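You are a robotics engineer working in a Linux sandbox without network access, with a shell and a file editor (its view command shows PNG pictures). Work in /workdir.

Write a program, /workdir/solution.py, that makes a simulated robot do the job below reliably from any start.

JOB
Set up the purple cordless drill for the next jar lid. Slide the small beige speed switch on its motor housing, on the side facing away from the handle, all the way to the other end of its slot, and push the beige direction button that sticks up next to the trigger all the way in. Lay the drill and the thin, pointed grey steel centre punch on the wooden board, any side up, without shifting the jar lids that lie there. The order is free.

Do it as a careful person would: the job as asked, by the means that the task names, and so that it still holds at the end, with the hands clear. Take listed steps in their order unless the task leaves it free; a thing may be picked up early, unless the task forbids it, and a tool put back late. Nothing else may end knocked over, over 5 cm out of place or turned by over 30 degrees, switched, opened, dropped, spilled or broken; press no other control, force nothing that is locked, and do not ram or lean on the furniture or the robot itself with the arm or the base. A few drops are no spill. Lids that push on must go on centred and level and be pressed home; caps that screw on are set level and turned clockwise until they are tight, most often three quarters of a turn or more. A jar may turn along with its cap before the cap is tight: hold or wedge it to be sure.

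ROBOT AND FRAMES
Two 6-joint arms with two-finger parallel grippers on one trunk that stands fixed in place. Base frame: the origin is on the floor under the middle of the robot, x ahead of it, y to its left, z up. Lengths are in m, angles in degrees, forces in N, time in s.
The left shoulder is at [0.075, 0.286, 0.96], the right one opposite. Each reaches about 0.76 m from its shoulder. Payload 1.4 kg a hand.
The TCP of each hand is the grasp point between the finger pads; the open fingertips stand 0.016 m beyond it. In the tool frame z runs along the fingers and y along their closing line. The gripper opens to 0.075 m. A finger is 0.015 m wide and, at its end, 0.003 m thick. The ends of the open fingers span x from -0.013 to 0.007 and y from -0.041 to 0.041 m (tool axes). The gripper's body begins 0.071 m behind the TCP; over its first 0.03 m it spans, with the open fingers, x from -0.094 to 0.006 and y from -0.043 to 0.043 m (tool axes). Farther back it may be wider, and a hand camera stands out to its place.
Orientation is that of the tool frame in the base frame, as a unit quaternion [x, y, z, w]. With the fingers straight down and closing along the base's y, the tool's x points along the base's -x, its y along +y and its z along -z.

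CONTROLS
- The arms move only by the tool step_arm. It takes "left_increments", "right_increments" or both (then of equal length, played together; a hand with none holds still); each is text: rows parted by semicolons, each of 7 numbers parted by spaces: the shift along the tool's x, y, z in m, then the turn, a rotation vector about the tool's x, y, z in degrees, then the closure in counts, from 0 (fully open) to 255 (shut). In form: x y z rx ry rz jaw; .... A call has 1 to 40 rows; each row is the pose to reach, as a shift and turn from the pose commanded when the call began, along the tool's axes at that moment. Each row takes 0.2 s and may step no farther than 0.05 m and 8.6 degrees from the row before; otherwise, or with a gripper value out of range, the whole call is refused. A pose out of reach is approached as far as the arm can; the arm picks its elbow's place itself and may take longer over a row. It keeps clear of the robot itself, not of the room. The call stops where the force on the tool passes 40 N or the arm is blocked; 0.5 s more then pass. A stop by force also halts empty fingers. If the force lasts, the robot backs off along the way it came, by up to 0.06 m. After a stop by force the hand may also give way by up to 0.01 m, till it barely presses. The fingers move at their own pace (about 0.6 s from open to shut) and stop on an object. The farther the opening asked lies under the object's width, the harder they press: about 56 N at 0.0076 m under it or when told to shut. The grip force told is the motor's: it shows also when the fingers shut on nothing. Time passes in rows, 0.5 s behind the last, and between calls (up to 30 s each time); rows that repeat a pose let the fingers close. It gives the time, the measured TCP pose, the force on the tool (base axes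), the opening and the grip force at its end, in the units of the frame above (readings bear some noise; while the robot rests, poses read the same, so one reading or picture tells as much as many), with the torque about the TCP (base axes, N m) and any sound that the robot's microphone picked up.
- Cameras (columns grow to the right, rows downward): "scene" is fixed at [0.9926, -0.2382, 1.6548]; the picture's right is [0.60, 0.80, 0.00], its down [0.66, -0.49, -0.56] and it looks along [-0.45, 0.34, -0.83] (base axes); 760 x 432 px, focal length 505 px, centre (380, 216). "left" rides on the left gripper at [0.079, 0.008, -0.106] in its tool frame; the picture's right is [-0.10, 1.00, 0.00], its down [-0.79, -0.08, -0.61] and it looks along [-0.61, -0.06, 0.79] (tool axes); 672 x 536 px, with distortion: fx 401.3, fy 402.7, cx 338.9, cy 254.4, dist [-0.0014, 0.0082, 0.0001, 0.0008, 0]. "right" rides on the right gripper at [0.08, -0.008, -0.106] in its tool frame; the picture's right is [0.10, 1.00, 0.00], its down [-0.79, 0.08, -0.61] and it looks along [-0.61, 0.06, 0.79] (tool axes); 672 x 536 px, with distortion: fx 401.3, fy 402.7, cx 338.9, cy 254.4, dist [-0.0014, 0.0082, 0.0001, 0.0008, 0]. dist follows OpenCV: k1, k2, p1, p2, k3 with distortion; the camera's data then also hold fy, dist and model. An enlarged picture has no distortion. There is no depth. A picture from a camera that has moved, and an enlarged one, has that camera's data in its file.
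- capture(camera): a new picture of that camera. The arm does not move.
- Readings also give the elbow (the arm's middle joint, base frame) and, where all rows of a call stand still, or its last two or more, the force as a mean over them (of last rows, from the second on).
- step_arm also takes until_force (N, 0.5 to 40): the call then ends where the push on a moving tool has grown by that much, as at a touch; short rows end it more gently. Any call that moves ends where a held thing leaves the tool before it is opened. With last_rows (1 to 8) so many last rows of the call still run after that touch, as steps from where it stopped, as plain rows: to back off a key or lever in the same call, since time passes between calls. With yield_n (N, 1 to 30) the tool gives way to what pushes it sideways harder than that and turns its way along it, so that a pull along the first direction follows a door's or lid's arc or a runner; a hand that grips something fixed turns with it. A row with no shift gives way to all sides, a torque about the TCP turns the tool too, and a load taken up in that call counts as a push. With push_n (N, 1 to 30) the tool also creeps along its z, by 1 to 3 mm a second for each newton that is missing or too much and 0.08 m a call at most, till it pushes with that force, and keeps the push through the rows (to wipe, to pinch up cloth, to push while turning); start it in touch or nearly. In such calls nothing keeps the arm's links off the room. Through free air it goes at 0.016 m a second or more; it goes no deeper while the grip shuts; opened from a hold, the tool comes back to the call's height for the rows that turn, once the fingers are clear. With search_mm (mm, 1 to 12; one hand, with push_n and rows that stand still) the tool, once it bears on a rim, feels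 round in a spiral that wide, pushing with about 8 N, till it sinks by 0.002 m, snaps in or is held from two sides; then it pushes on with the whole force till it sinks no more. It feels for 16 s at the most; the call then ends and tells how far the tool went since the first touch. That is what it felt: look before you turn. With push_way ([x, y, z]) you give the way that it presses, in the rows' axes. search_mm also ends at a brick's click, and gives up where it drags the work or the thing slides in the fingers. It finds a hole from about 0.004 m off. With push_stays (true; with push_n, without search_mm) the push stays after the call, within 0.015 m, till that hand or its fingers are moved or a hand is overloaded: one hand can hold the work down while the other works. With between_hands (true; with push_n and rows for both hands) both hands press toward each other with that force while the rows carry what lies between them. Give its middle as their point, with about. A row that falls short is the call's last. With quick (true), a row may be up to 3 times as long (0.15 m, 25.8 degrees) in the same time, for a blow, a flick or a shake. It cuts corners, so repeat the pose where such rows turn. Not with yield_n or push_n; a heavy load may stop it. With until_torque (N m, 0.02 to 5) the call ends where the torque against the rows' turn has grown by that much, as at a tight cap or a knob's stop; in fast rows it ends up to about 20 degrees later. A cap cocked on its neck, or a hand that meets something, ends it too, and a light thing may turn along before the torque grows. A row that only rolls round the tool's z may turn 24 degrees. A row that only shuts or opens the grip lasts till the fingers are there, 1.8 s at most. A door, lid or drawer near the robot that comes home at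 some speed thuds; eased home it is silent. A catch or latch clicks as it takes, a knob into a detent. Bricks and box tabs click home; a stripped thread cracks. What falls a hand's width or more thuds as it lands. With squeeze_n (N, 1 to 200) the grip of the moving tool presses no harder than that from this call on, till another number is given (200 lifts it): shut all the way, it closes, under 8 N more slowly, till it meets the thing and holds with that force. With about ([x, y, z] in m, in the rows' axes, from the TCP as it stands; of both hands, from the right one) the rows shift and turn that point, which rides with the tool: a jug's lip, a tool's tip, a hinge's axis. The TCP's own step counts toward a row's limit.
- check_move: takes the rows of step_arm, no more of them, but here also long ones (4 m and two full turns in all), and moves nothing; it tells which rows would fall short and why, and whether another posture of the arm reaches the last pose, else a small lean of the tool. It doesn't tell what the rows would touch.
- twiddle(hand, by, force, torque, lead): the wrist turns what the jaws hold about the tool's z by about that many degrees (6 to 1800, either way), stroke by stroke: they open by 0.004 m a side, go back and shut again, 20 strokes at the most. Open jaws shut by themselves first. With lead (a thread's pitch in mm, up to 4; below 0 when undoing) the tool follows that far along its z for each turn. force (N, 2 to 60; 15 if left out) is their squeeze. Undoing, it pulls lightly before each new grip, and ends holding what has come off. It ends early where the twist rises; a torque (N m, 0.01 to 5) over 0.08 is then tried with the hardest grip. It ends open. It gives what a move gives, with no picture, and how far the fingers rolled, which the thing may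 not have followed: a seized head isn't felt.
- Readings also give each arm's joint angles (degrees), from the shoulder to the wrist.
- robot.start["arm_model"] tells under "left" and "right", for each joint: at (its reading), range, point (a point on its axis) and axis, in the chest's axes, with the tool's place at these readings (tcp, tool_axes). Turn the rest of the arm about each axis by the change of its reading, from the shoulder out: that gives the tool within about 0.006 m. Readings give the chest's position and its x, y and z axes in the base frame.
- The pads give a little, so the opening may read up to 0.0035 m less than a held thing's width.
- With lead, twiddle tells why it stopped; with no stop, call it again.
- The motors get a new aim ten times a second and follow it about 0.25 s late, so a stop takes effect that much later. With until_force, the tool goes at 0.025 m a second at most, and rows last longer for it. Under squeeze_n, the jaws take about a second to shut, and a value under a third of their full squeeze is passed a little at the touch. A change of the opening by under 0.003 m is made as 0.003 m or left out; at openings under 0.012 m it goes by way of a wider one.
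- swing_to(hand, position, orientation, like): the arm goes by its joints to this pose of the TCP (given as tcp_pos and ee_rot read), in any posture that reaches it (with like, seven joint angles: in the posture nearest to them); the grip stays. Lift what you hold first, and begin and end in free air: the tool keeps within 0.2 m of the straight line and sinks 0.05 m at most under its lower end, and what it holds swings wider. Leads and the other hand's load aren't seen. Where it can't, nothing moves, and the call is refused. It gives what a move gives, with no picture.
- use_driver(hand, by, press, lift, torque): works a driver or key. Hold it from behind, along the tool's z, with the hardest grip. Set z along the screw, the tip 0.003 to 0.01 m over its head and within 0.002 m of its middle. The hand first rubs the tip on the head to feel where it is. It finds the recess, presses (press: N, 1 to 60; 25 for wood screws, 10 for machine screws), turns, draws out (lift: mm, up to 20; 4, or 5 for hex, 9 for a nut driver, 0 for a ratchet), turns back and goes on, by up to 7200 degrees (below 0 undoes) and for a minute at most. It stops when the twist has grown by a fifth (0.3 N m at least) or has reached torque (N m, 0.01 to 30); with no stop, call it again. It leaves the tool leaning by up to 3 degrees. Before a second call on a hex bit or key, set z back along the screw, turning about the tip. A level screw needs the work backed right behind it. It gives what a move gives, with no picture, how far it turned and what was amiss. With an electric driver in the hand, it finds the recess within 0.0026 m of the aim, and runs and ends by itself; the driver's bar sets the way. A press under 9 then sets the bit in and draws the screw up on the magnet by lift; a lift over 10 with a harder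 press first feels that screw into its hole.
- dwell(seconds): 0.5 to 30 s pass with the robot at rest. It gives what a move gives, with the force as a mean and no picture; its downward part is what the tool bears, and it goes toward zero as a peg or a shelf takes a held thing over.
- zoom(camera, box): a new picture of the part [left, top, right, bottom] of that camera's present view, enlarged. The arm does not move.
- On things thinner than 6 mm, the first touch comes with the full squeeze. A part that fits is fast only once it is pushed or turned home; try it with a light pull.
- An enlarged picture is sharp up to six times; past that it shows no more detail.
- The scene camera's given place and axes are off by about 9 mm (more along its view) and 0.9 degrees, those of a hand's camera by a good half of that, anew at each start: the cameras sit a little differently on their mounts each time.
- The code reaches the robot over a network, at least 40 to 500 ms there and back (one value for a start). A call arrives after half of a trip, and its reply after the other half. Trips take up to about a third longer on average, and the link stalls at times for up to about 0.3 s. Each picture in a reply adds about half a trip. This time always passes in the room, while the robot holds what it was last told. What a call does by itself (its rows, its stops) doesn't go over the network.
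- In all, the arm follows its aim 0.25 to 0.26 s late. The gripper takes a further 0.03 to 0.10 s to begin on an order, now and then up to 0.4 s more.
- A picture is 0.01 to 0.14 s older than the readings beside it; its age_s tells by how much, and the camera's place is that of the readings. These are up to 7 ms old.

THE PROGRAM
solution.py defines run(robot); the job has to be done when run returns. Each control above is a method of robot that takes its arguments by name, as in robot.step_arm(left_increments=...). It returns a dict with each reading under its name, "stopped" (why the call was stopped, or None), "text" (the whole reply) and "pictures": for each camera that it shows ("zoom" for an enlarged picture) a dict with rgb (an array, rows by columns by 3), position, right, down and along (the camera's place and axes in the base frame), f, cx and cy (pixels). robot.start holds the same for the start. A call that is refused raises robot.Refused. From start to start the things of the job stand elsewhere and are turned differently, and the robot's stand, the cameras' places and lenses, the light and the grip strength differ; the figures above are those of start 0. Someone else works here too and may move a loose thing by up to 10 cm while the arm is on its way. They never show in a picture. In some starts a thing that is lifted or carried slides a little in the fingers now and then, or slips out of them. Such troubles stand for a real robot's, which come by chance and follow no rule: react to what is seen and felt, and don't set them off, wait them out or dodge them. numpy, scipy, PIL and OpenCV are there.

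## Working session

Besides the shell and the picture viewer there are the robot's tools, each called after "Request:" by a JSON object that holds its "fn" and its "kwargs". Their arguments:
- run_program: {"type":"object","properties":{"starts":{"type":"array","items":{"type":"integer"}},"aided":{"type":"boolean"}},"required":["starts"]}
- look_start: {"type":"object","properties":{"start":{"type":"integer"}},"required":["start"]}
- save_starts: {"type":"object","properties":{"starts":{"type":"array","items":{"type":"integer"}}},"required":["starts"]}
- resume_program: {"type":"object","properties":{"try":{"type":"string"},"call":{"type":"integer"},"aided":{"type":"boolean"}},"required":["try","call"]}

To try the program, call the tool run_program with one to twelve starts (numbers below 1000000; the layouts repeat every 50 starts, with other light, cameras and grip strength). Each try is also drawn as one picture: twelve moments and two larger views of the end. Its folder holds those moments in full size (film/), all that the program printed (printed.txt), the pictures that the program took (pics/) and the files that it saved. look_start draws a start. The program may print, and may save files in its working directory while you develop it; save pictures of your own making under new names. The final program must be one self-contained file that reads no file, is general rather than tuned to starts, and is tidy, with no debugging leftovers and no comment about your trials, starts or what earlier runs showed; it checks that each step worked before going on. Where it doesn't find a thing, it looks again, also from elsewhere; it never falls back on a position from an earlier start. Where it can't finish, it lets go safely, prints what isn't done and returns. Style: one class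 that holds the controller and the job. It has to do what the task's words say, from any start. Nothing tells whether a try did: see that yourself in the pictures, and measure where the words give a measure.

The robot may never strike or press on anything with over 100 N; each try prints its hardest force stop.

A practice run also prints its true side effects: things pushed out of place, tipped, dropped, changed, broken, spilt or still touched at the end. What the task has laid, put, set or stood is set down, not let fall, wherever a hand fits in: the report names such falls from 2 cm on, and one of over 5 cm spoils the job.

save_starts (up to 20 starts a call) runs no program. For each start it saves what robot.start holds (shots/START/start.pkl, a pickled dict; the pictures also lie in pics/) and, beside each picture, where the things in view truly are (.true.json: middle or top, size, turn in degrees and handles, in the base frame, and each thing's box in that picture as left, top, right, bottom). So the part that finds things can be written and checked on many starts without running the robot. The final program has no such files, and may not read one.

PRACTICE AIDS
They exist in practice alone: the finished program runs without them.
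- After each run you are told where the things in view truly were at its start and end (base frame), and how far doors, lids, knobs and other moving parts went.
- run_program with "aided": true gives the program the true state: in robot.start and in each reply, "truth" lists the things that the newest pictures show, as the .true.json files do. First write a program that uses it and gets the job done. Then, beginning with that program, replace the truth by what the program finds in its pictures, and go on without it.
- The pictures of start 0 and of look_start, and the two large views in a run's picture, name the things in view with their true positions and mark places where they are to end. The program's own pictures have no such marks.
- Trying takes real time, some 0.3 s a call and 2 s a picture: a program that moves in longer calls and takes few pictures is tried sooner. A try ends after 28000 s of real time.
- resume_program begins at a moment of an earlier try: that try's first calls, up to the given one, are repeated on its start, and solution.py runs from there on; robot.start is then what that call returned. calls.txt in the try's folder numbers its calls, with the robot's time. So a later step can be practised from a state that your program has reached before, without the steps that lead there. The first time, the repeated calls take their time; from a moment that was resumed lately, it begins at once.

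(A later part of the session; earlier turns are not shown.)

```bash
cd /workdir; ls dev dev/src; wc -l dev/src/*
```

```text
dev:
base.py
cams.pkl
e1.py
e10.py
e11.py
e2.py
e3.py
e4.py
e5.py
e6.py
e7.py
e8.py
e9.py
fpar.json
kin.py
lab.py
lib.py
mk.sh
model.py
mont.py
par.json
src
t1.py
t10.py
t11.py
t12.py
t13.py
t14.py
t15.py
t16.py
t17.py
t18.py
t2.py
t3.py
t4.py
t5.py
t6.py
t7.py
t8.py
t9.py
tab.py
tab2.py
vis.py
vw.py

dev/src:
a_geometry.py
b_arm.py
c_vision.py
d_things.py
e_find.py
f_plan.py
  101 dev/src/a_geometry.py
   88 dev/src/b_arm.py
  218 dev/src/c_vision.py
   51 dev/src/d_things.py
  188 dev/src/e_find.py
  370 dev/src/f_plan.py
 1016 total
```

```bash
cd /workdir/dev/src; cat a_geometry.py b_arm.py c_vision.py
```

```text
"""Set a cordless drill's speed switch and direction button, and lay it and a centre punch on a board.

Poses are 4 x 4 arrays, and most functions also take whole stacks of them. Lengths are in m and
angles in degrees; only the shapes of things are written in mm.
"""
from types import SimpleNamespace

import cv2
import numpy as np
from scipy import ndimage
from scipy.spatial import ConvexHull
from scipy.spatial.transform import Rotation

# ---------------------------------------------------------------------------------------- geometry

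X, Y, Z = 0, 1, 2
UP = np.array([0.0, 0.0, 1.0])
FINGERS_DOWN = np.diag([-1.0, 1.0, -1.0, 1.0])


def identity(shape=()):
    return np.broadcast_to(np.eye(4), shape + (4, 4)).copy()


def shift(x=0.0, y=0.0, z=0.0):
    offset = np.stack(np.broadcast_arrays(x, y, z), -1)
    pose = identity(offset.shape[:-1])
    pose[..., :3, 3] = offset
    return pose


def turn(axis, degrees):
    angle = np.radians(degrees)
    pose = identity(np.shape(angle))
    i, j = (axis + 1) % 3, (axis + 2) % 3
    pose[..., i, i] = pose[..., j, j] = np.cos(angle)
    pose[..., j, i], pose[..., i, j] = np.sin(angle), -np.sin(angle)
    return pose


def make_pose(position, rotation):
    pose = shift(*position)
    pose[:3, :3] = rotation.as_matrix()
    return pose


def flat(x, y, z, yaw):
    return shift(x, y, z) @ turn(Z, yaw)


def pointing(heading, tilt, side=0.0):
    """The tool with its fingers leaning by tilt toward heading, and by side across it."""
    return turn(Z, heading) @ turn(X, side) @ turn(Y, -np.asarray(tilt)) @ FINGERS_DOWN


def inverse(pose):
    return np.linalg.inv(pose)


def spot(pose):
    return pose[..., :3, 3]


def yaw_of(pose):
    return np.degrees(np.arctan2(pose[..., 1, 0], pose[..., 0, 0]))


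def spin_of(pose):
    """The pose's rotation vector, in radians."""
    return Rotation.from_matrix(pose[..., :3, :3]).as_rotvec()


def apply(pose, points):
    points = np.asarray(points, float)
    if points.ndim == 1:
        return pose[..., :3, :3] @ points + spot(pose)
    return points @ np.swapaxes(pose[..., :3, :3], -1, -2) + spot(pose)[..., None, :]


def length(vectors):
    return np.linalg.norm(vectors, axis=-1)


def unit(vectors):
    return vectors / np.maximum(length(vectors), 1e-12)[..., None]


def between(start, end, shares):
    """Poses on the straight way from start to end."""
    shares = np.asarray(shares, float)[:, None]
    spin = Rotation.from_rotvec(shares * spin_of(inverse(start) @ end))
    poses = shift(*(spot(start) + shares * (spot(end) - spot(start))).T)
    poses[:, :3, :3] = start[:3, :3] @ spin.as_matrix()
    return poses


def combinations(*values):
    """Every combination of the given values, as one flat array for each."""
    return [grid.ravel() for grid in np.meshgrid(*values, indexing="ij")]


# ------------------------------------------------------------------------------------------- robot

HANDS = ("left", "right")
OTHER = {"left": "right", "right": "left"}
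OUTWARD = {"left": 1.0, "right": -1.0}
SHOULDER, UPPER_ARM, FOREARM, WRIST, FOREARM_CRANK = 0.02, 0.264, 0.2522, 0.074, 13.76
WRIST_TO_TCP = np.array([0.0439, 0.0, 0.1663])
JOINT_AXES = (Z, Y, Y, Y, X, Z)
JOINT_LOW = np.array([-145.0, -60.0, -90.0, -88.0, -88.0, -118.0])
JOINT_HIGH = np.array([145.0, 118.0, 161.0, 88.0, 88.0, 118.0])
JOINT_STIFFNESS = np.array([80.0, 80.0, 80.0, 10.0, 10.0, 10.0])  # N m / rad
FULL_OPENING = 0.075


def arm_base(hand):
    return np.array([0.06, 0.3 * OUTWARD[hand], 0.96])


def solve_joints(hand, tool):
    """Joint angles for tool poses, and how much farther the arm could still stretch."""
    x, y, z = np.moveaxis(apply(tool, -WRIST_TO_TCP) - arm_base(hand), -1, 0)
    heading = np.arctan2(y, x)
    axes = tool[..., :3, :3]
    ahead = np.cos(heading)[..., None] * axes[..., 0, :] + np.sin(heading)[..., None] * axes[..., 1, :]
    across = np.cos(heading)[..., None] * axes[..., 1, :] - np.sin(heading)[..., None] * axes[..., 0, :]
    pitch = np.arctan2(-axes[..., 2, 2], ahead[..., 2])
    yaw = -np.arcsin(np.clip(across[..., 2], -1, 1))
    roll = np.arctan2(across[..., 0], across[..., 1])
    out, up = np.hypot(x, y) - SHOULDER - WRIST * np.cos(pitch), z + WRIST * np.sin(pitch)
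    span = np.hypot(out, up)
    elbow = np.arccos(np.clip((span**2 - UPPER_ARM**2 - FOREARM**2) / (2 * UPPER_ARM * FOREARM), -1, 1))
    shoulder = np.arctan2(out, up) - np.arctan2(FOREARM * np.sin(elbow), UPPER_ARM + FOREARM * np.cos(elbow))
    wrist = pitch + np.radians(90 - FOREARM_CRANK) - shoulder - elbow
    return np.degrees(np.stack([heading, shoulder, elbow, wrist, yaw, roll], -1)), UPPER_ARM + FOREARM - span


def joint_frames(hand, joints):
    """The frames of the six joints and, last, of the tool."""
    links = (shift(*arm_base(hand)), shift(x=SHOULDER), shift(z=UPPER_ARM),
             shift(z=FOREARM) @ turn(Y, FOREARM_CRANK), shift(z=WRIST), identity())
    frames = [identity()]
    for link, axis, angle in zip(links, JOINT_AXES, np.moveaxis(joints, -1, 0)):
        frames.append(frames[-1] @ link @ turn(axis, angle))
    return frames[1:] + [frames[-1] @ shift(*WRIST_TO_TCP)]


def bent(hand, tool, force, point=None):
    """The pose to command so that the soft arm, resting at tool, exerts force at point."""
    joints = solve_joints(hand, tool)[0]
    frames = joint_frames(hand, joints)
    point = spot(tool) if point is None else point
    torques = [np.sum(np.cross(point - spot(frame), force) * frame[..., :3, axis], -1)
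               for frame, axis in zip(frames, JOINT_AXES)]
    yielded = joints + np.degrees(np.stack(torques, -1) / JOINT_STIFFNESS)
    return tool @ inverse(frames[-1]) @ joint_frames(hand, yielded)[-1]


def hand_balls(opening):
    """Balls (x, y, z, radius) in the tool frame that cover the hand, the two fingertips first."""
    half = 500 * opening
    finger = [(0, 1 + half, 12, 4), (2, 3 + half, -12, 5), (-25, 3 + half, -12, 5), (-6, 9 + half, -40, 12),
              (-44, 9 + half, -42, 12), (-4, 40, -74, 16), (-44, 40, -74, 16), (-84, 40, -74, 16)]
    balls = [(x, side * y, z, r) for x, y, z, r in finger for side in (-1, 1)]
    balls += [(-4, 0, -76, 14), (-84, 0, -76, 14), (-44, 0, -112, 35), (-44, 0, -166, 42),
              (15, 0, -125, 10), (50, 0, -125, 10), (85, 0, -115, 25)]
    return np.array(balls) / 1000


def moved_balls(pose, balls):
    centres = apply(pose, balls[:, :3])
    return np.concatenate([centres, np.broadcast_to(balls[:, 3:], centres.shape[:-1] + (1,))], -1)


def arm_balls(hand, tool, opening):
    """Balls in the base frame that cover the whole arm."""
    frames = joint_frames(hand, solve_joints(hand, tool)[0])
    upper_arm = [(0, 0, UPPER_ARM * share, 0.04) for share in np.linspace(0, 1, 6)]
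    forearm = [(0.055 * (share - 1), 0, FOREARM * share, 0.043) for share in np.linspace(0.1, 1, 6)]
    wrist = [(0, 0, 0.035, 0.04), (-0.06, 0, WRIST, 0.04)]
    chain = [moved_balls(frame, np.array(balls)) for frame, balls in zip(frames[1:], (upper_arm, forearm, wrist))]
    return np.concatenate(chain + [moved_balls(tool, hand_balls(opening))], -2)


def ball_gap(first, second):
    apart = length(first[..., :, None, :3] - second[..., None, :, :3])
    return (apart - first[..., :, None, 3] - second[..., None, :, 3]).min((-1, -2))


# ------------------------------------------------------------------------- fitting shapes to pictures

# A tint is (log brightness, purpleness, warmth), against the table top.
TINT_OF_LOG_RGB = np.array([[1 / 3, 1 / 3, 1 / 3], [1, -2, 1], [1, 0, -1]], np.float32)
TINT_WEIGHTS = np.array([1.0, 1.5, 1.2])
TINTS = {"table": (0, 0, 0), "purple": (-1.0, 0.6, -0.3), "black": (-1.5, 0, 0), "grey": (-0.45, 0, 0.1),
         "beige": (-0.2, -0.2, 0.6), "wood": (-0.8, -0.1, 1.0), "steel": (-1.0, 0, 0)}


def solid(tint, points):
    """A convex part of a thing, from its corners in mm."""
    hull = ConvexHull(np.asarray(points, float) / 1000)
    face, corner = np.nonzero(hull.neighbors > np.arange(len(hull.neighbors))[:, None])
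    ends = np.c_[hull.simplices[face, (corner + 1) % 3], hull.simplices[face, (corner + 2) % 3]]
    return SimpleNamespace(tint=tint, corners=hull.points[hull.vertices], faces=hull.equations,
                           planes=np.unique(hull.equations.round(6), axis=0), edges=hull.points[ends],
                           edge_faces=np.c_[face, hull.neighbors[face, corner]])


def moved_parts(pose, parts):
    return [solid(part.tint, 1000 * apply(pose, part.corners)) for part in parts]


def block(x, y, z, rounding=0.0):
    bevels = np.c_[tuple(combinations((0, 1), (0, 1), (0, 1)))][1:]
    signs = 2 * np.c_[tuple(combinations((0, 1), (0, 1), (0, 1)))] - 1
    corners = np.c_[tuple(combinations(x, y, z))]
    return (corners[:, None] + rounding * signs[:, None] * (unit(bevels) - 1)).reshape(-1, 3)


def lathe(profile, y=0.0, sides=24):
    """A body turned about a line along x, from (x, radius) pairs."""
    angles = np.arange(sides) * 2 * np.pi / sides
    return [(x, y + radius * np.cos(a), radius * np.sin(a)) for x, radius in profile for a in angles]


def loft(sections):
    """A body along y, from oval sections (y, rear x, front x, half height)."""
    angles = np.arange(20) * np.pi / 10
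    return [((rear + front + (front - rear) * np.cos(a)) / 2, y, half * np.sin(a))
            for y, rear, front, half in sections for a in angles]


def outline(part, eye, step):
    """Evenly spaced points on a part's outline as seen from eye, and their outward normals."""
    facing = part.faces[:, :3] @ eye + part.faces[:, 3] > 0
    start, end = part.edges[facing[part.edge_faces[:, 0]] != facing[part.edge_faces[:, 1]]].swapaxes(0, 1)
    lengths = length(end - start)
    along = np.arange(step / 2, lengths.sum(), step)
    edge = np.minimum(np.searchsorted(np.cumsum(lengths), along), len(lengths) - 1)
    points = end[edge] + (start - end)[edge] * ((np.cumsum(lengths)[edge] - along) / lengths[edge])[:, None]
    normals = unit(np.cross((end - start)[edge], points - eye))
    return points, normals * np.sign(np.sum(normals * (points - part.corners.mean(0)), 1))[:, None]


def entry(part, eye, points):
    """At which share of the way from eye to each point the ray enters the part; inf if it misses."""
    slopes = (points - eye) @ part.planes[:, :3].T
    shares = -(part.planes[:, :3] @ eye + part.planes[:, 3]) / np.where(np.abs(slopes) < 1e-12, 1e-12, slopes)
    enters = np.where(slopes < 0, shares, -np.inf).max(1)
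    return np.where(enters < np.where(slopes >= 0, shares, np.inf).min(1), enters, np.inf)


def contour(view, parts, pose, step, ground):
    """The visible edges of a thing: points, normals, the change of tint across them, and their part."""
    eye = apply(inverse(pose), view.eye)
    outlines = [outline(part, eye, step) for part in parts]
    points, normals = (np.vstack(side) for side in zip(*outlines))
    owner = np.repeat(np.arange(len(parts)), [len(found) for found, _ in outlines])
    inside = np.array([entry(part, eye, points - 0.0005 * normals) for part in parts])
    outside = np.array([entry(part, eye, points + 0.0005 * normals) for part in parts])
    tints = np.array([TINTS[part.tint] for part in parts])
    beyond = np.where(np.isfinite(outside.min(0))[:, None], tints[outside.argmin(0)], TINTS[ground])
    change = (beyond - tints[owner]) * TINT_WEIGHTS
    keep = (inside.argmin(0) == owner) & np.isfinite(inside.min(0)) & (length(change) > 0.2)
    keep &= (outside.min(0) - 1) * length(points - eye) > -0.004
    return apply(pose, points[keep]), normals[keep] @ pose[:3, :3].T, unit(change[keep]) * TINT_WEIGHTS, owner[keep]


def make_view(picture, correction):
    """A picture with its camera, which is moved by correction from where it is said to be."""
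    axes = Rotation.from_matrix(np.array([picture["right"], picture["down"], picture["along"]], float).T)
    camera = correction @ make_pose(picture["position"], axes)
    return SimpleNamespace(rgb=picture["rgb"], eye=spot(camera), axes=camera[:3, :3], lens=picture.get("dist"),
                           focal=np.array([picture["f"], picture.get("fy", picture["f"])]),
                           centre=np.array([picture["cx"], picture["cy"]]) - 0.5,
                           hidden=np.zeros(picture["rgb"].shape[:2], np.uint8), blurs={})


def project(view, points):
    local = (points - view.eye) @ view.axes
    plane = local[..., :2] / np.maximum(local[..., 2:], 1e-3)
    if view.lens is not None:
        k1, k2, p1, p2, k3 = view.lens
        x, y = plane[..., 0], plane[..., 1]
        r = np.minimum(x * x + y * y, 2)
        radial = 1 + r * (k1 + r * (k2 + r * k3))
        plane = np.stack([x * radial + 2 * p1 * x * y + p2 * (r + 2 * x * x),
                          y * radial + 2 * p2 * x * y + p1 * (r + 2 * y * y)], -1)
    return np.clip(plane * view.focal + view.centre, -2e4, 2e4)


def on_level(eye, points, height):
    """Where the rays from eye through points meet a level plane."""
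    return eye + (points - eye) * ((height - eye[2]) / np.minimum(points - eye, [np.inf, np.inf, -1e-3])[..., 2:])


def pixel_size(view, point):
    return length(point - view.eye) / view.focal[0]


def hide(view, corners, margin=0):
    """Mark what a convex body covers as hidden, with a margin in pixels."""
    hull = cv2.convexHull(project(view, corners).astype(np.int32))
    cv2.fillConvexPoly(view.hidden, hull, 1)
    cv2.polylines(view.hidden, [hull], True, 1, 2 * margin + 1)


def hide_balls(view, balls):
    for ball, pixel in zip(balls, project(view, balls[:, :3])):
        depth = (ball[:3] - view.eye) @ view.axes[:, 2]
        if depth > 0.5 * length(ball[:3] - view.eye):
            radius = (ball[3] + 0.012) * view.focal[0] * length(ball[:3] - view.eye) / depth**2
            cv2.circle(view.hidden, tuple(pixel.astype(int).tolist()), int(radius), 1, -1)


def in_sight(view, pixels):
    column, row = np.moveaxis(np.round(pixels).astype(int), -1, 0)
    height, width = view.hidden.shape
    inside = (column >= 0) & (column < width) & (row >= 0) & (row < height)
    return inside & (view.hidden[np.clip(row, 0, height - 1), np.clip(column, 0, width - 1)] == 0)


def blurred(view, blur):
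    blur = max(round(2 * blur) / 2, 0.5)
    if blur not in view.blurs:
        view.blurs[blur] = cv2.GaussianBlur(view.rgb.astype(np.float32) + 14, (0, 0), blur)
    return view.blurs[blur]


def tints_at(view, pixels, blur):
    return np.log(sample(blurred(view, blur), pixels)) @ TINT_OF_LOG_RGB.T


def sample(image, pixels):
    pixels = pixels.astype(np.float32)
    return cv2.remap(image, pixels[..., 0], pixels[..., 1], cv2.INTER_LINEAR, borderMode=cv2.BORDER_REPLICATE)


def find_edges(view, points, normals, changes, span):
    """How far along its normal the best edge lies from each point, its strength, and what is in sight."""
    pixels = project(view, points)
    across = (project(view, points + 1e-3 * normals) - pixels) * 1e3
    scale = np.median(length(across))
    pitch = max(span / 14, 0.5 / scale)
    count = max(int(span / pitch), 4)
    offsets = np.arange(-count - 1, count + 2) * pitch
    lines = pixels[:, None] + across[:, None] * offsets[:, None]
    colours = sample(blurred(view, 0.8 * pitch * scale), lines)
    level = (cv2.GaussianBlur(colours, (25, 1), 5, borderType=cv2.BORDER_REPLICATE) + colours.mean(1)[:, None]) / 2
    slopes = np.einsum("ijk,ik->ij", (colours[:, 2:] - colours[:, :-2]) / level[:, 1:-1], changes @ TINT_OF_LOG_RGB)
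    offsets = offsets[1:-1]
    best = np.clip((slopes * np.exp(-0.75 * (offsets / (count * pitch))**2)).argmax(1), 1, len(offsets) - 2)
    before, top, after = (slopes[np.arange(len(points)), best + k] for k in (-1, 0, 1))
    peak = (top >= before) & (top >= after) & (top > 0)
    refined = np.where(peak, 0.5 * (before - after) / np.minimum(before - 2 * top + after, -1e-9), 0)
    seen = in_sight(view, lines[:, 0]) & in_sight(view, lines[:, -1])
    return offsets[best] + pitch * refined, np.where(peak & seen, top, 0), seen


def fit(view, parts, pose, spans, play, ground="table", step=0.002):
    """Move a thing till its edges lie on the picture's.

    spans: how far (mm) edges are looked for in each round. play: how far the first guess may be off,
    along x, y, z (m) and about them (rad). The result's quality is the share of the edges in sight
    that were met, and seen is the share that is in sight.
    """
    guess, prior = pose, np.diag(np.asarray(play, float)**-2)
    for span in np.asarray(spans) / 1000:
        points, normals, changes, _ = contour(view, parts, pose, step, ground)
        if len(points) < 10:
            return SimpleNamespace(pose=guess, quality=0.0, seen=0.0)
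        offsets, strengths, seen = find_edges(view, points, normals, changes, span)
        pixel = pixel_size(view, points.mean(0))
        slopes = np.c_[normals, np.cross(points - spot(pose), normals)]
        so_far = np.r_[spot(pose) - spot(guess), spin_of(pose @ inverse(guess))]
        move = np.zeros(6)
        for share in (1.0, 0.6, 0.4, 0.3):
            spread = max(span * share, 0.8 * pixel)
            weights = np.clip(strengths / 0.15, 0, 1) * np.exp(-0.5 * ((offsets - slopes @ move) / spread)**2)
            weighted = slopes.T * weights / (3 * spread)**2
            move = np.linalg.solve(weighted @ slopes + prior, weighted @ offsets - prior @ so_far)
        pose = make_pose(spot(pose) + move[:3], Rotation.from_rotvec(move[3:]) * Rotation.from_matrix(pose[:3, :3]))
    met = (np.abs(offsets - slopes @ move) < max(0.0005, pixel)) & (strengths > 0.05)
    return SimpleNamespace(pose=pose, quality=met.sum() / max(seen.sum(), 1), seen=seen.mean())


def search(view, parts, guesses, shifts, grain, ground="table", step=0.008):
    """Each guess, moved by the shift that gives the most contrast across its edges; the best first."""
    found = []
    for guess in guesses:
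        points, normals, changes, _ = contour(view, parts, guess, step, ground)
        blur = 0.5 * grain / pixel_size(view, points.mean(0))
        pixels = project(view, points + shifts[:, None])
        across = project(view, points + 0.8 * grain * normals) - project(view, points)
        steps = tints_at(view, pixels + across, blur) - tints_at(view, pixels - across, blur)
        seen = in_sight(view, pixels)
        contrast = np.clip(np.einsum("ijk,jk->ij", steps, changes), -0.3, 0.5) * seen
        scores = contrast.sum(1) / np.maximum(seen.sum(1), 0.7 * len(points) + 1)
        found.append((scores.max(), shift(*shifts[scores.argmax()]) @ guess))
    return [pose for _, pose in sorted(found, key=lambda item: -item[0])]


def level_shifts(radius, grain):
    steps = np.arange(-radius, radius + grain / 2, grain)
    return np.c_[tuple(combinations(steps, steps, [0.0]))]
```

```bash
cd /workdir/dev/src; cat d_things.py e_find.py
```

```text
# ------------------------------------------------------------------------------- shapes of the things

TABLE_TOP = 0.76
BOARD_HALF, BOARD_THICKNESS = np.array([0.205, 0.134]), 0.033
BOARD_TOP = TABLE_TOP + BOARD_THICKNESS
LID_RADIUS, LID_HEIGHT = 0.036, 0.016
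DRILL_HALF_HEIGHT, PUNCH_HALF_HEIGHT = 0.033, 0.005
SWITCH_TRAVEL, BUTTON_TRAVEL = 9.0, 8.0  # mm


def switch_parts(slid):
    """The speed switch, slid by so many mm from the front end of its slot."""
    return [solid("beige", block((6.2 - slid, 22.2 - slid), (86.5, 92.1), (-6.4, 6.4), 1)),
            solid("beige", block((12.8 - slid, 15.6 - slid), (88, 95.1), (-8.5, 8.5), 1))]


def button_parts(pushed):
    """The direction button, pushed in by so many mm."""
    return [solid("beige", block((1.1, 11.7), (25.3, 32.4), (8, 25.7 - pushed), 1.5))]


# The drill lies on its side: x runs toward the bit, y from the battery to the motor, z up.
BIT = solid("black", lathe([(114.2, 3.6), (209.5, 3.6)], 60.5, 8))
DRILL_BODY = [
    solid("black", lathe([(-67.1, 19.4), (-62.5, 25.1), (-57.2, 26.9), (-49.5, 28.4)], 60.5)),  # end cap
    solid("purple", lathe([(-49.5, 28.4), (-10.2, 28.2), (33.6, 27.7), (46.7, 24.9)], 60.5)),  # motor housing
    solid("grey", lathe([(46.7, 24.9), (64.7, 24.2), (69.7, 20.9)], 60.5)),  # collar
    solid("black", lathe([(69.7, 17.2), (96.1, 17.2), (100.2, 16.0)], 60.5, 16)),  # chuck
    solid("steel", lathe([(100.2, 16.0), (114.2, 11.5)], 60.5, 16)),  # nose
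    BIT,
    solid("black", block((-46.8, 41.3), (48.5, 72.5), (23.1, 32.7), 3)),  # upper pad
    solid("black", block((-46.8, 41.3), (48.5, 72.5), (-32.7, -23.1), 3)),  # lower pad
    solid("purple", loft([(14.3, -20.9, 13.6, 20), (-20.4, -30.1, 13.2, 21), (-62.3, -43.8, 5.6, 20)])),  # handle
    solid("purple", loft([(14.3, -20.9, 13.6, 20), (40, -22, 24, 21)])),  # neck
    solid("purple", block((-45.1, 9.4), (-91.3, -65.7), (-19.9, 19.9), 2)),  # foot
    solid("black", block((-47.7, 35.8), (-124.5, -91.3), (-32.7, 32.7), 4)),  # battery
    solid("grey", block((-48.2, 36.3), (-124.6, -121.5), (-33, 33), 1.5)),  # sole
    solid("beige", block((19.5, 31.9), (-1.5, 22.1), (-6.9, 6.9), 1.5)),  # trigger
]
DRILL = DRILL_BODY + switch_parts(SWITCH_TRAVEL / 2) + button_parts(BUTTON_TRAVEL / 2)
# The punch's frame lies in the middle of its shank, with x toward the point.
PUNCH = [solid("steel", lathe([(-34, 4.5), (-28, 5.7), (31, 5.7), (34, 5.0)], sides=6)),
         solid("steel", lathe([(34, 4.4), (68, 1.1)], sides=12))]
BOARD = [solid("wood", block((-205, 205), (-134, 134), (-33, 0)))]
PLATFORM = solid("black", block((-80, 161), (-431, 431), (799, 863)))  # carries the arms
MAST = solid("black", [(y, z, x) for x, y, z in lathe([(863, 25.5), (1500, 25.5)], -49, 16)])
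FINGERTIPS = [solid("black", [(x, side * (y + 37.5), z) for x, y, z in [
    (4.6, 0, 15.7), (-6.1, 0, 16), (5.5, 0.8, 16), (5.5, 2.7, 15.5), (-6.1, 2.7, 16),
    (6, 0, -12), (6, 7.15, -12), (-28.4, 0, -12), (-28.4, 7.15, -12)]]) for side in (-1, 1)]


# ----------------------------------------------------------------------- finding things in a wide view

CELL = 0.004
MAP_ORIGIN = np.array([-0.1, -0.8])
MAP = MAP_ORIGIN + CELL * np.moveaxis(np.indices((300, 400)), 0, -1)


def cells_of(points):
    index = np.round((points[..., :2] - MAP_ORIGIN) / CELL).astype(np.int32)
    return np.clip(index[..., 0], 0, MAP.shape[0] - 1), np.clip(index[..., 1], 0, MAP.shape[1] - 1)


def map_points(height):
    return np.dstack([MAP, np.full(MAP.shape[:2], height)])


def area_under(*bodies):
    """The cells of the map under convex bodies, each given by its corners."""
    area = np.zeros(MAP.shape[:2], np.uint8)
    for corners in bodies:
        cv2.fillConvexPoly(area, cv2.convexHull(np.stack(cells_of(corners)[::-1], -1)), 1)
    return area > 0


def distance_to(area):
    return CELL * cv2.distanceTransform((~area).astype(np.uint8), cv2.DIST_L2, cv2.DIST_MASK_PRECISE).clip(0, 500)


def top_view(view, height):
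    """The tints of the map's cells against the table's own, and which cells are in sight."""
    pixels = project(view, map_points(height))
    tints, seen = tints_at(view, pixels, 0.5), in_sight(view, pixels)
    pale = tints[seen & (np.abs(tints[..., 2]) < 0.35)]
    if len(pale) < 100:
        return tints, np.zeros_like(seen)
    return tints - np.median(pale[pale[:, 0] >= np.percentile(pale[:, 0], 40)], axis=0), seen


def window_mean(image, half_length, half_width, yaw):
    """The mean of a map over a turned rectangle round each cell."""
    count = int(np.hypot(half_length, half_width) / CELL) + 1
    local = (CELL * (np.moveaxis(np.indices((2 * count + 1,) * 2), 0, -1) - count)) @ turn(Z, yaw)[:2, :2]
    kernel = np.clip(([half_length, half_width] - np.abs(local)) / CELL + 0.5, 0, 1).prod(-1)
    return cv2.filter2D(image.astype(np.float32), -1, kernel / kernel.sum(), borderType=cv2.BORDER_CONSTANT)


def peaks(score, least, apart):
    """The cells where a map of scores has its peaks, the highest first."""
    tops = (score >= ndimage.maximum_filter(score, int(2 * apart / CELL) + 1)) & (score > least)
    cells = []
    for cell in sorted(map(tuple, np.argwhere(tops)), key=lambda cell: -score[cell]):
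        if all(length(MAP[cell] - MAP[other]) > apart for other in cells):
            cells.append(cell)
    return cells


def edge_margin(board, points):
    """How far inside the board's outline points lie."""
    return (BOARD_HALF - np.abs((points - spot(board)) @ board[:3, :2])).min(-1)


def resting_place(view, board, point, rise):
    """Where a point seen in a view lies, if it is rise above the board or the table."""
    on_board = on_level(view.eye, point, BOARD_TOP + rise)
    if board is not None and edge_margin(board, on_board) > 0:
        return on_board
    return on_level(view.eye, point, TABLE_TOP + rise)


def ground_of(pose, half_height):
    return "wood" if pose[2, 3] - half_height > TABLE_TOP + BOARD_THICKNESS / 2 else "table"


def camera_correction(view):
    """How the camera truly stands against its given place, from the robot's platform and mast."""
    said = shift(*view.eye)
    seen = fit(view, moved_parts(inverse(said), [PLATFORM, MAST]), said, (40, 30, 20, 14, 10, 6, 4, 3),
               (0.009, 0.009, 0.009, 0.01, 0.01, 0.01), step=0.01)
    return said @ inverse(seen.pose) if seen.quality > 0.5 else identity()


def fit_board(view, guess):
    return fit(view, BOARD, guess, (25, 18, 12, 8, 6, 4, 3), (0.05, 0.05, 0.008, 0.012, 0.012, 0.3), step=0.005)


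def find_board(view):
    """The board's top: a wooden rectangle with something else all round it."""
    tints, seen = top_view(view, BOARD_TOP - 0.01)
    wood = np.clip((tints[..., 2] - 0.3) / 0.15, -1, 1) * seen
    yaws = np.arange(0, 180, 6)
    scores = []
    for yaw in yaws:
        inner, outer = BOARD_HALF + 0.01, BOARD_HALF + 0.04
        rim = window_mean(wood, *outer, yaw) * outer.prod() - window_mean(wood, *inner, yaw) * inner.prod()
        inside, outside = window_mean(wood, *BOARD_HALF, yaw), -rim / (outer.prod() - inner.prod())
        scores.append(np.maximum(inside, 0) * np.maximum(outside, 0))
    for cell in peaks(np.max(scores, 0), 0.1, 0.1)[:3]:
        centre = on_level(view.eye, np.r_[MAP[cell], BOARD_TOP - 0.01], BOARD_TOP)
        found = fit_board(view, flat(*centre, yaws[np.argmax(scores, 0)[cell]]))
        if found.quality > 0.55 and found.seen > 0.45:
            return flat(*on_level(view.eye, spot(found.pose), BOARD_TOP), yaw_of(found.pose))
    return None


def find_lids(view, board):
    """The middles of the jar lids on the board: white discs in dark bands."""
    height = BOARD_TOP + 0.85 * LID_HEIGHT
    tints, seen = top_view(view, height)
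    on_board = (edge_margin(board, on_level(view.eye, map_points(height), BOARD_TOP)) > 0.003) & seen
    if not on_board.any():
        return []
    wood = np.median(tints[on_board], axis=0)
    bare = (tints[..., 2] < 0.4 * wood[2]) & on_board
    banded = window_mean(bare & (tints[..., 0] < -0.45), LID_RADIUS, LID_RADIUS, 0) > 0.03
    white = window_mean((tints[..., 2] < 0.17 * wood[2]) & on_board, 0.025, 0.025, 0) > 0.2
    disc = cv2.getStructuringElement(cv2.MORPH_ELLIPSE, (int(2 * LID_RADIUS / CELL) + 1,) * 2)
    filled = cv2.filter2D(bare.astype(np.float32), -1, disc / disc.sum())
    return [np.r_[MAP[cell], BOARD_TOP] for cell in peaks(filled, 0.45, 1.7 * LID_RADIUS) if white[cell] and banded[cell]]


def find_drill(view, board):
    """The drill, by its outline near something purple."""
    height = TABLE_TOP + 0.05
    tints, seen = top_view(view, height)
    purple = window_mean(np.clip(tints[..., 1] - 0.6 * np.abs(tints[..., 2] + 0.2) - 0.1, 0, 0.2) * seen, 0.04, 0.04, 0)
    for cell in peaks(purple, 0.01, 0.15)[:3]:
        middle = resting_place(view, board, np.r_[MAP[cell], height], 0.05) - (0.05 - DRILL_HALF_HEIGHT) * UP
        guesses = flat(*middle, np.arange(0, 360, 10)) @ shift(y=-0.03)
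        ground = ground_of(guesses[0], DRILL_HALF_HEIGHT)
        starts = search(view, DRILL, guesses, level_shifts(0.08, 0.008), 0.008, ground)[:3]
        found = max((fit(view, DRILL, start, (14, 10, 8, 6, 4, 3, 2), (0.03, 0.03, 0.008, 0.04, 0.04, 0.3), ground, 0.004)
                     for start in starts), key=lambda result: result.quality)
        if found.quality > 0.5 and found.seen > 0.5:
            return flat(*on_level(view.eye, spot(found.pose), middle[2]), yaw_of(found.pose))
    return None


def punch_guesses(view, board):
    """Poses of thin, dark, colourless bars of about the punch's length, the likeliest first."""
    height = TABLE_TOP + PUNCH_HALF_HEIGHT
    tints, seen = top_view(view, height)
    round_about = np.dstack([ndimage.median_filter(tints[::2, ::2, k], 7) for k in range(3)])
    round_about = cv2.resize(round_about, tints.shape[1::-1])
    darker, cooler = (round_about - tints)[..., 0], (round_about - tints)[..., 2]
    on_wood = np.clip(round_about[..., 2] / 0.5, 0, 1)
    colour = np.abs(tints[..., 1]) + np.abs(tints[..., 2]) * (1 - on_wood)
    bar = np.clip((1 - on_wood) * darker + on_wood * cooler, 0, 0.5) * (colour < 0.45) * seen
    yaws = np.arange(0, 180, 7.5)
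    scores = [window_mean(bar, 0.038, 0.005, yaw) - 2 * window_mean(bar, 0.075, 0.03, yaw) for yaw in yaws]
    return [flat(*resting_place(view, board, np.r_[MAP[cell], height], PUNCH_HALF_HEIGHT), yaws[np.argmax(scores, 0)[cell]])
            for cell in peaks(np.max(scores, 0), 0.06, 0.05)]


def fit_punch(view, guess, radius):
    """The punch near a guess: a plain, dark shank with a shiny point at either end."""
    ground = ground_of(guess, PUNCH_HALF_HEIGHT)
    guesses = guess @ turn(Z, np.arange(-12, 13, 3))
    start = search(view, PUNCH[:1], guesses, level_shifts(radius, 0.002), 0.002, ground, 0.003)[0]
    shank = fit(view, PUNCH[:1], start, (3, 2, 1.5, 1, 1), (0.01, 0.01, 0.002, 0.01, 0.01, 0.2), ground, 0.001)
    results = []
    for end, along in zip(*combinations((0, 180), np.arange(-0.008, 0.009, 0.002))):
        pose = shank.pose @ turn(Z, end) @ shift(x=along)
        points, normals, changes, _ = contour(view, PUNCH[1:], pose, 0.001, ground)
        edges = [find_edges(view, points, normals, sign * changes, 0.0008) for sign in (1, -1)]
        met = np.any([(np.abs(offsets) < 0.0007) & (strengths > 0.06) for offsets, strengths, _ in edges], 0)
        results.append((met.sum() / max(edges[0][2].sum(), 0.5 * len(met)) - 10 * abs(along), pose))
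    point, pose = max(results, key=lambda result: result[0])
    top = apply(pose, np.c_[tuple(combinations(np.arange(-0.022, 0.026, 0.002), (-0.0015, 0.0015), [0.005]))])
    lettering = np.abs(np.diff(tints_at(view, project(view, top).reshape(-1, 2, 2), 1.0)[..., 0], axis=0)).mean()
    return SimpleNamespace(pose=pose, seen=shank.seen, quality=(shank.quality + point) / 2 - lettering, dbg=(shank.quality,point,lettering))


def bare_table(view):
    """Which cells of the map show the bare table top, and which are in sight."""
    tints, seen = top_view(view, TABLE_TOP)
    brightness, purple, warmth = np.moveaxis(tints, -1, 0)
    bright = (brightness > -1.0) & (brightness > ndimage.grey_closing(brightness, 13) - 0.45)
    return seen & bright & (np.abs(purple) < 0.15) & (np.abs(warmth) < 0.22), seen


def table_outline(bare):
    """The convex area that the largest patch of bare table spans."""
    labels, count = ndimage.label(ndimage.binary_opening(bare, iterations=4))
    if not count:
        return np.zeros_like(bare)
    return area_under(MAP[labels == 1 + np.bincount(labels.ravel())[1:].argmax()])
```

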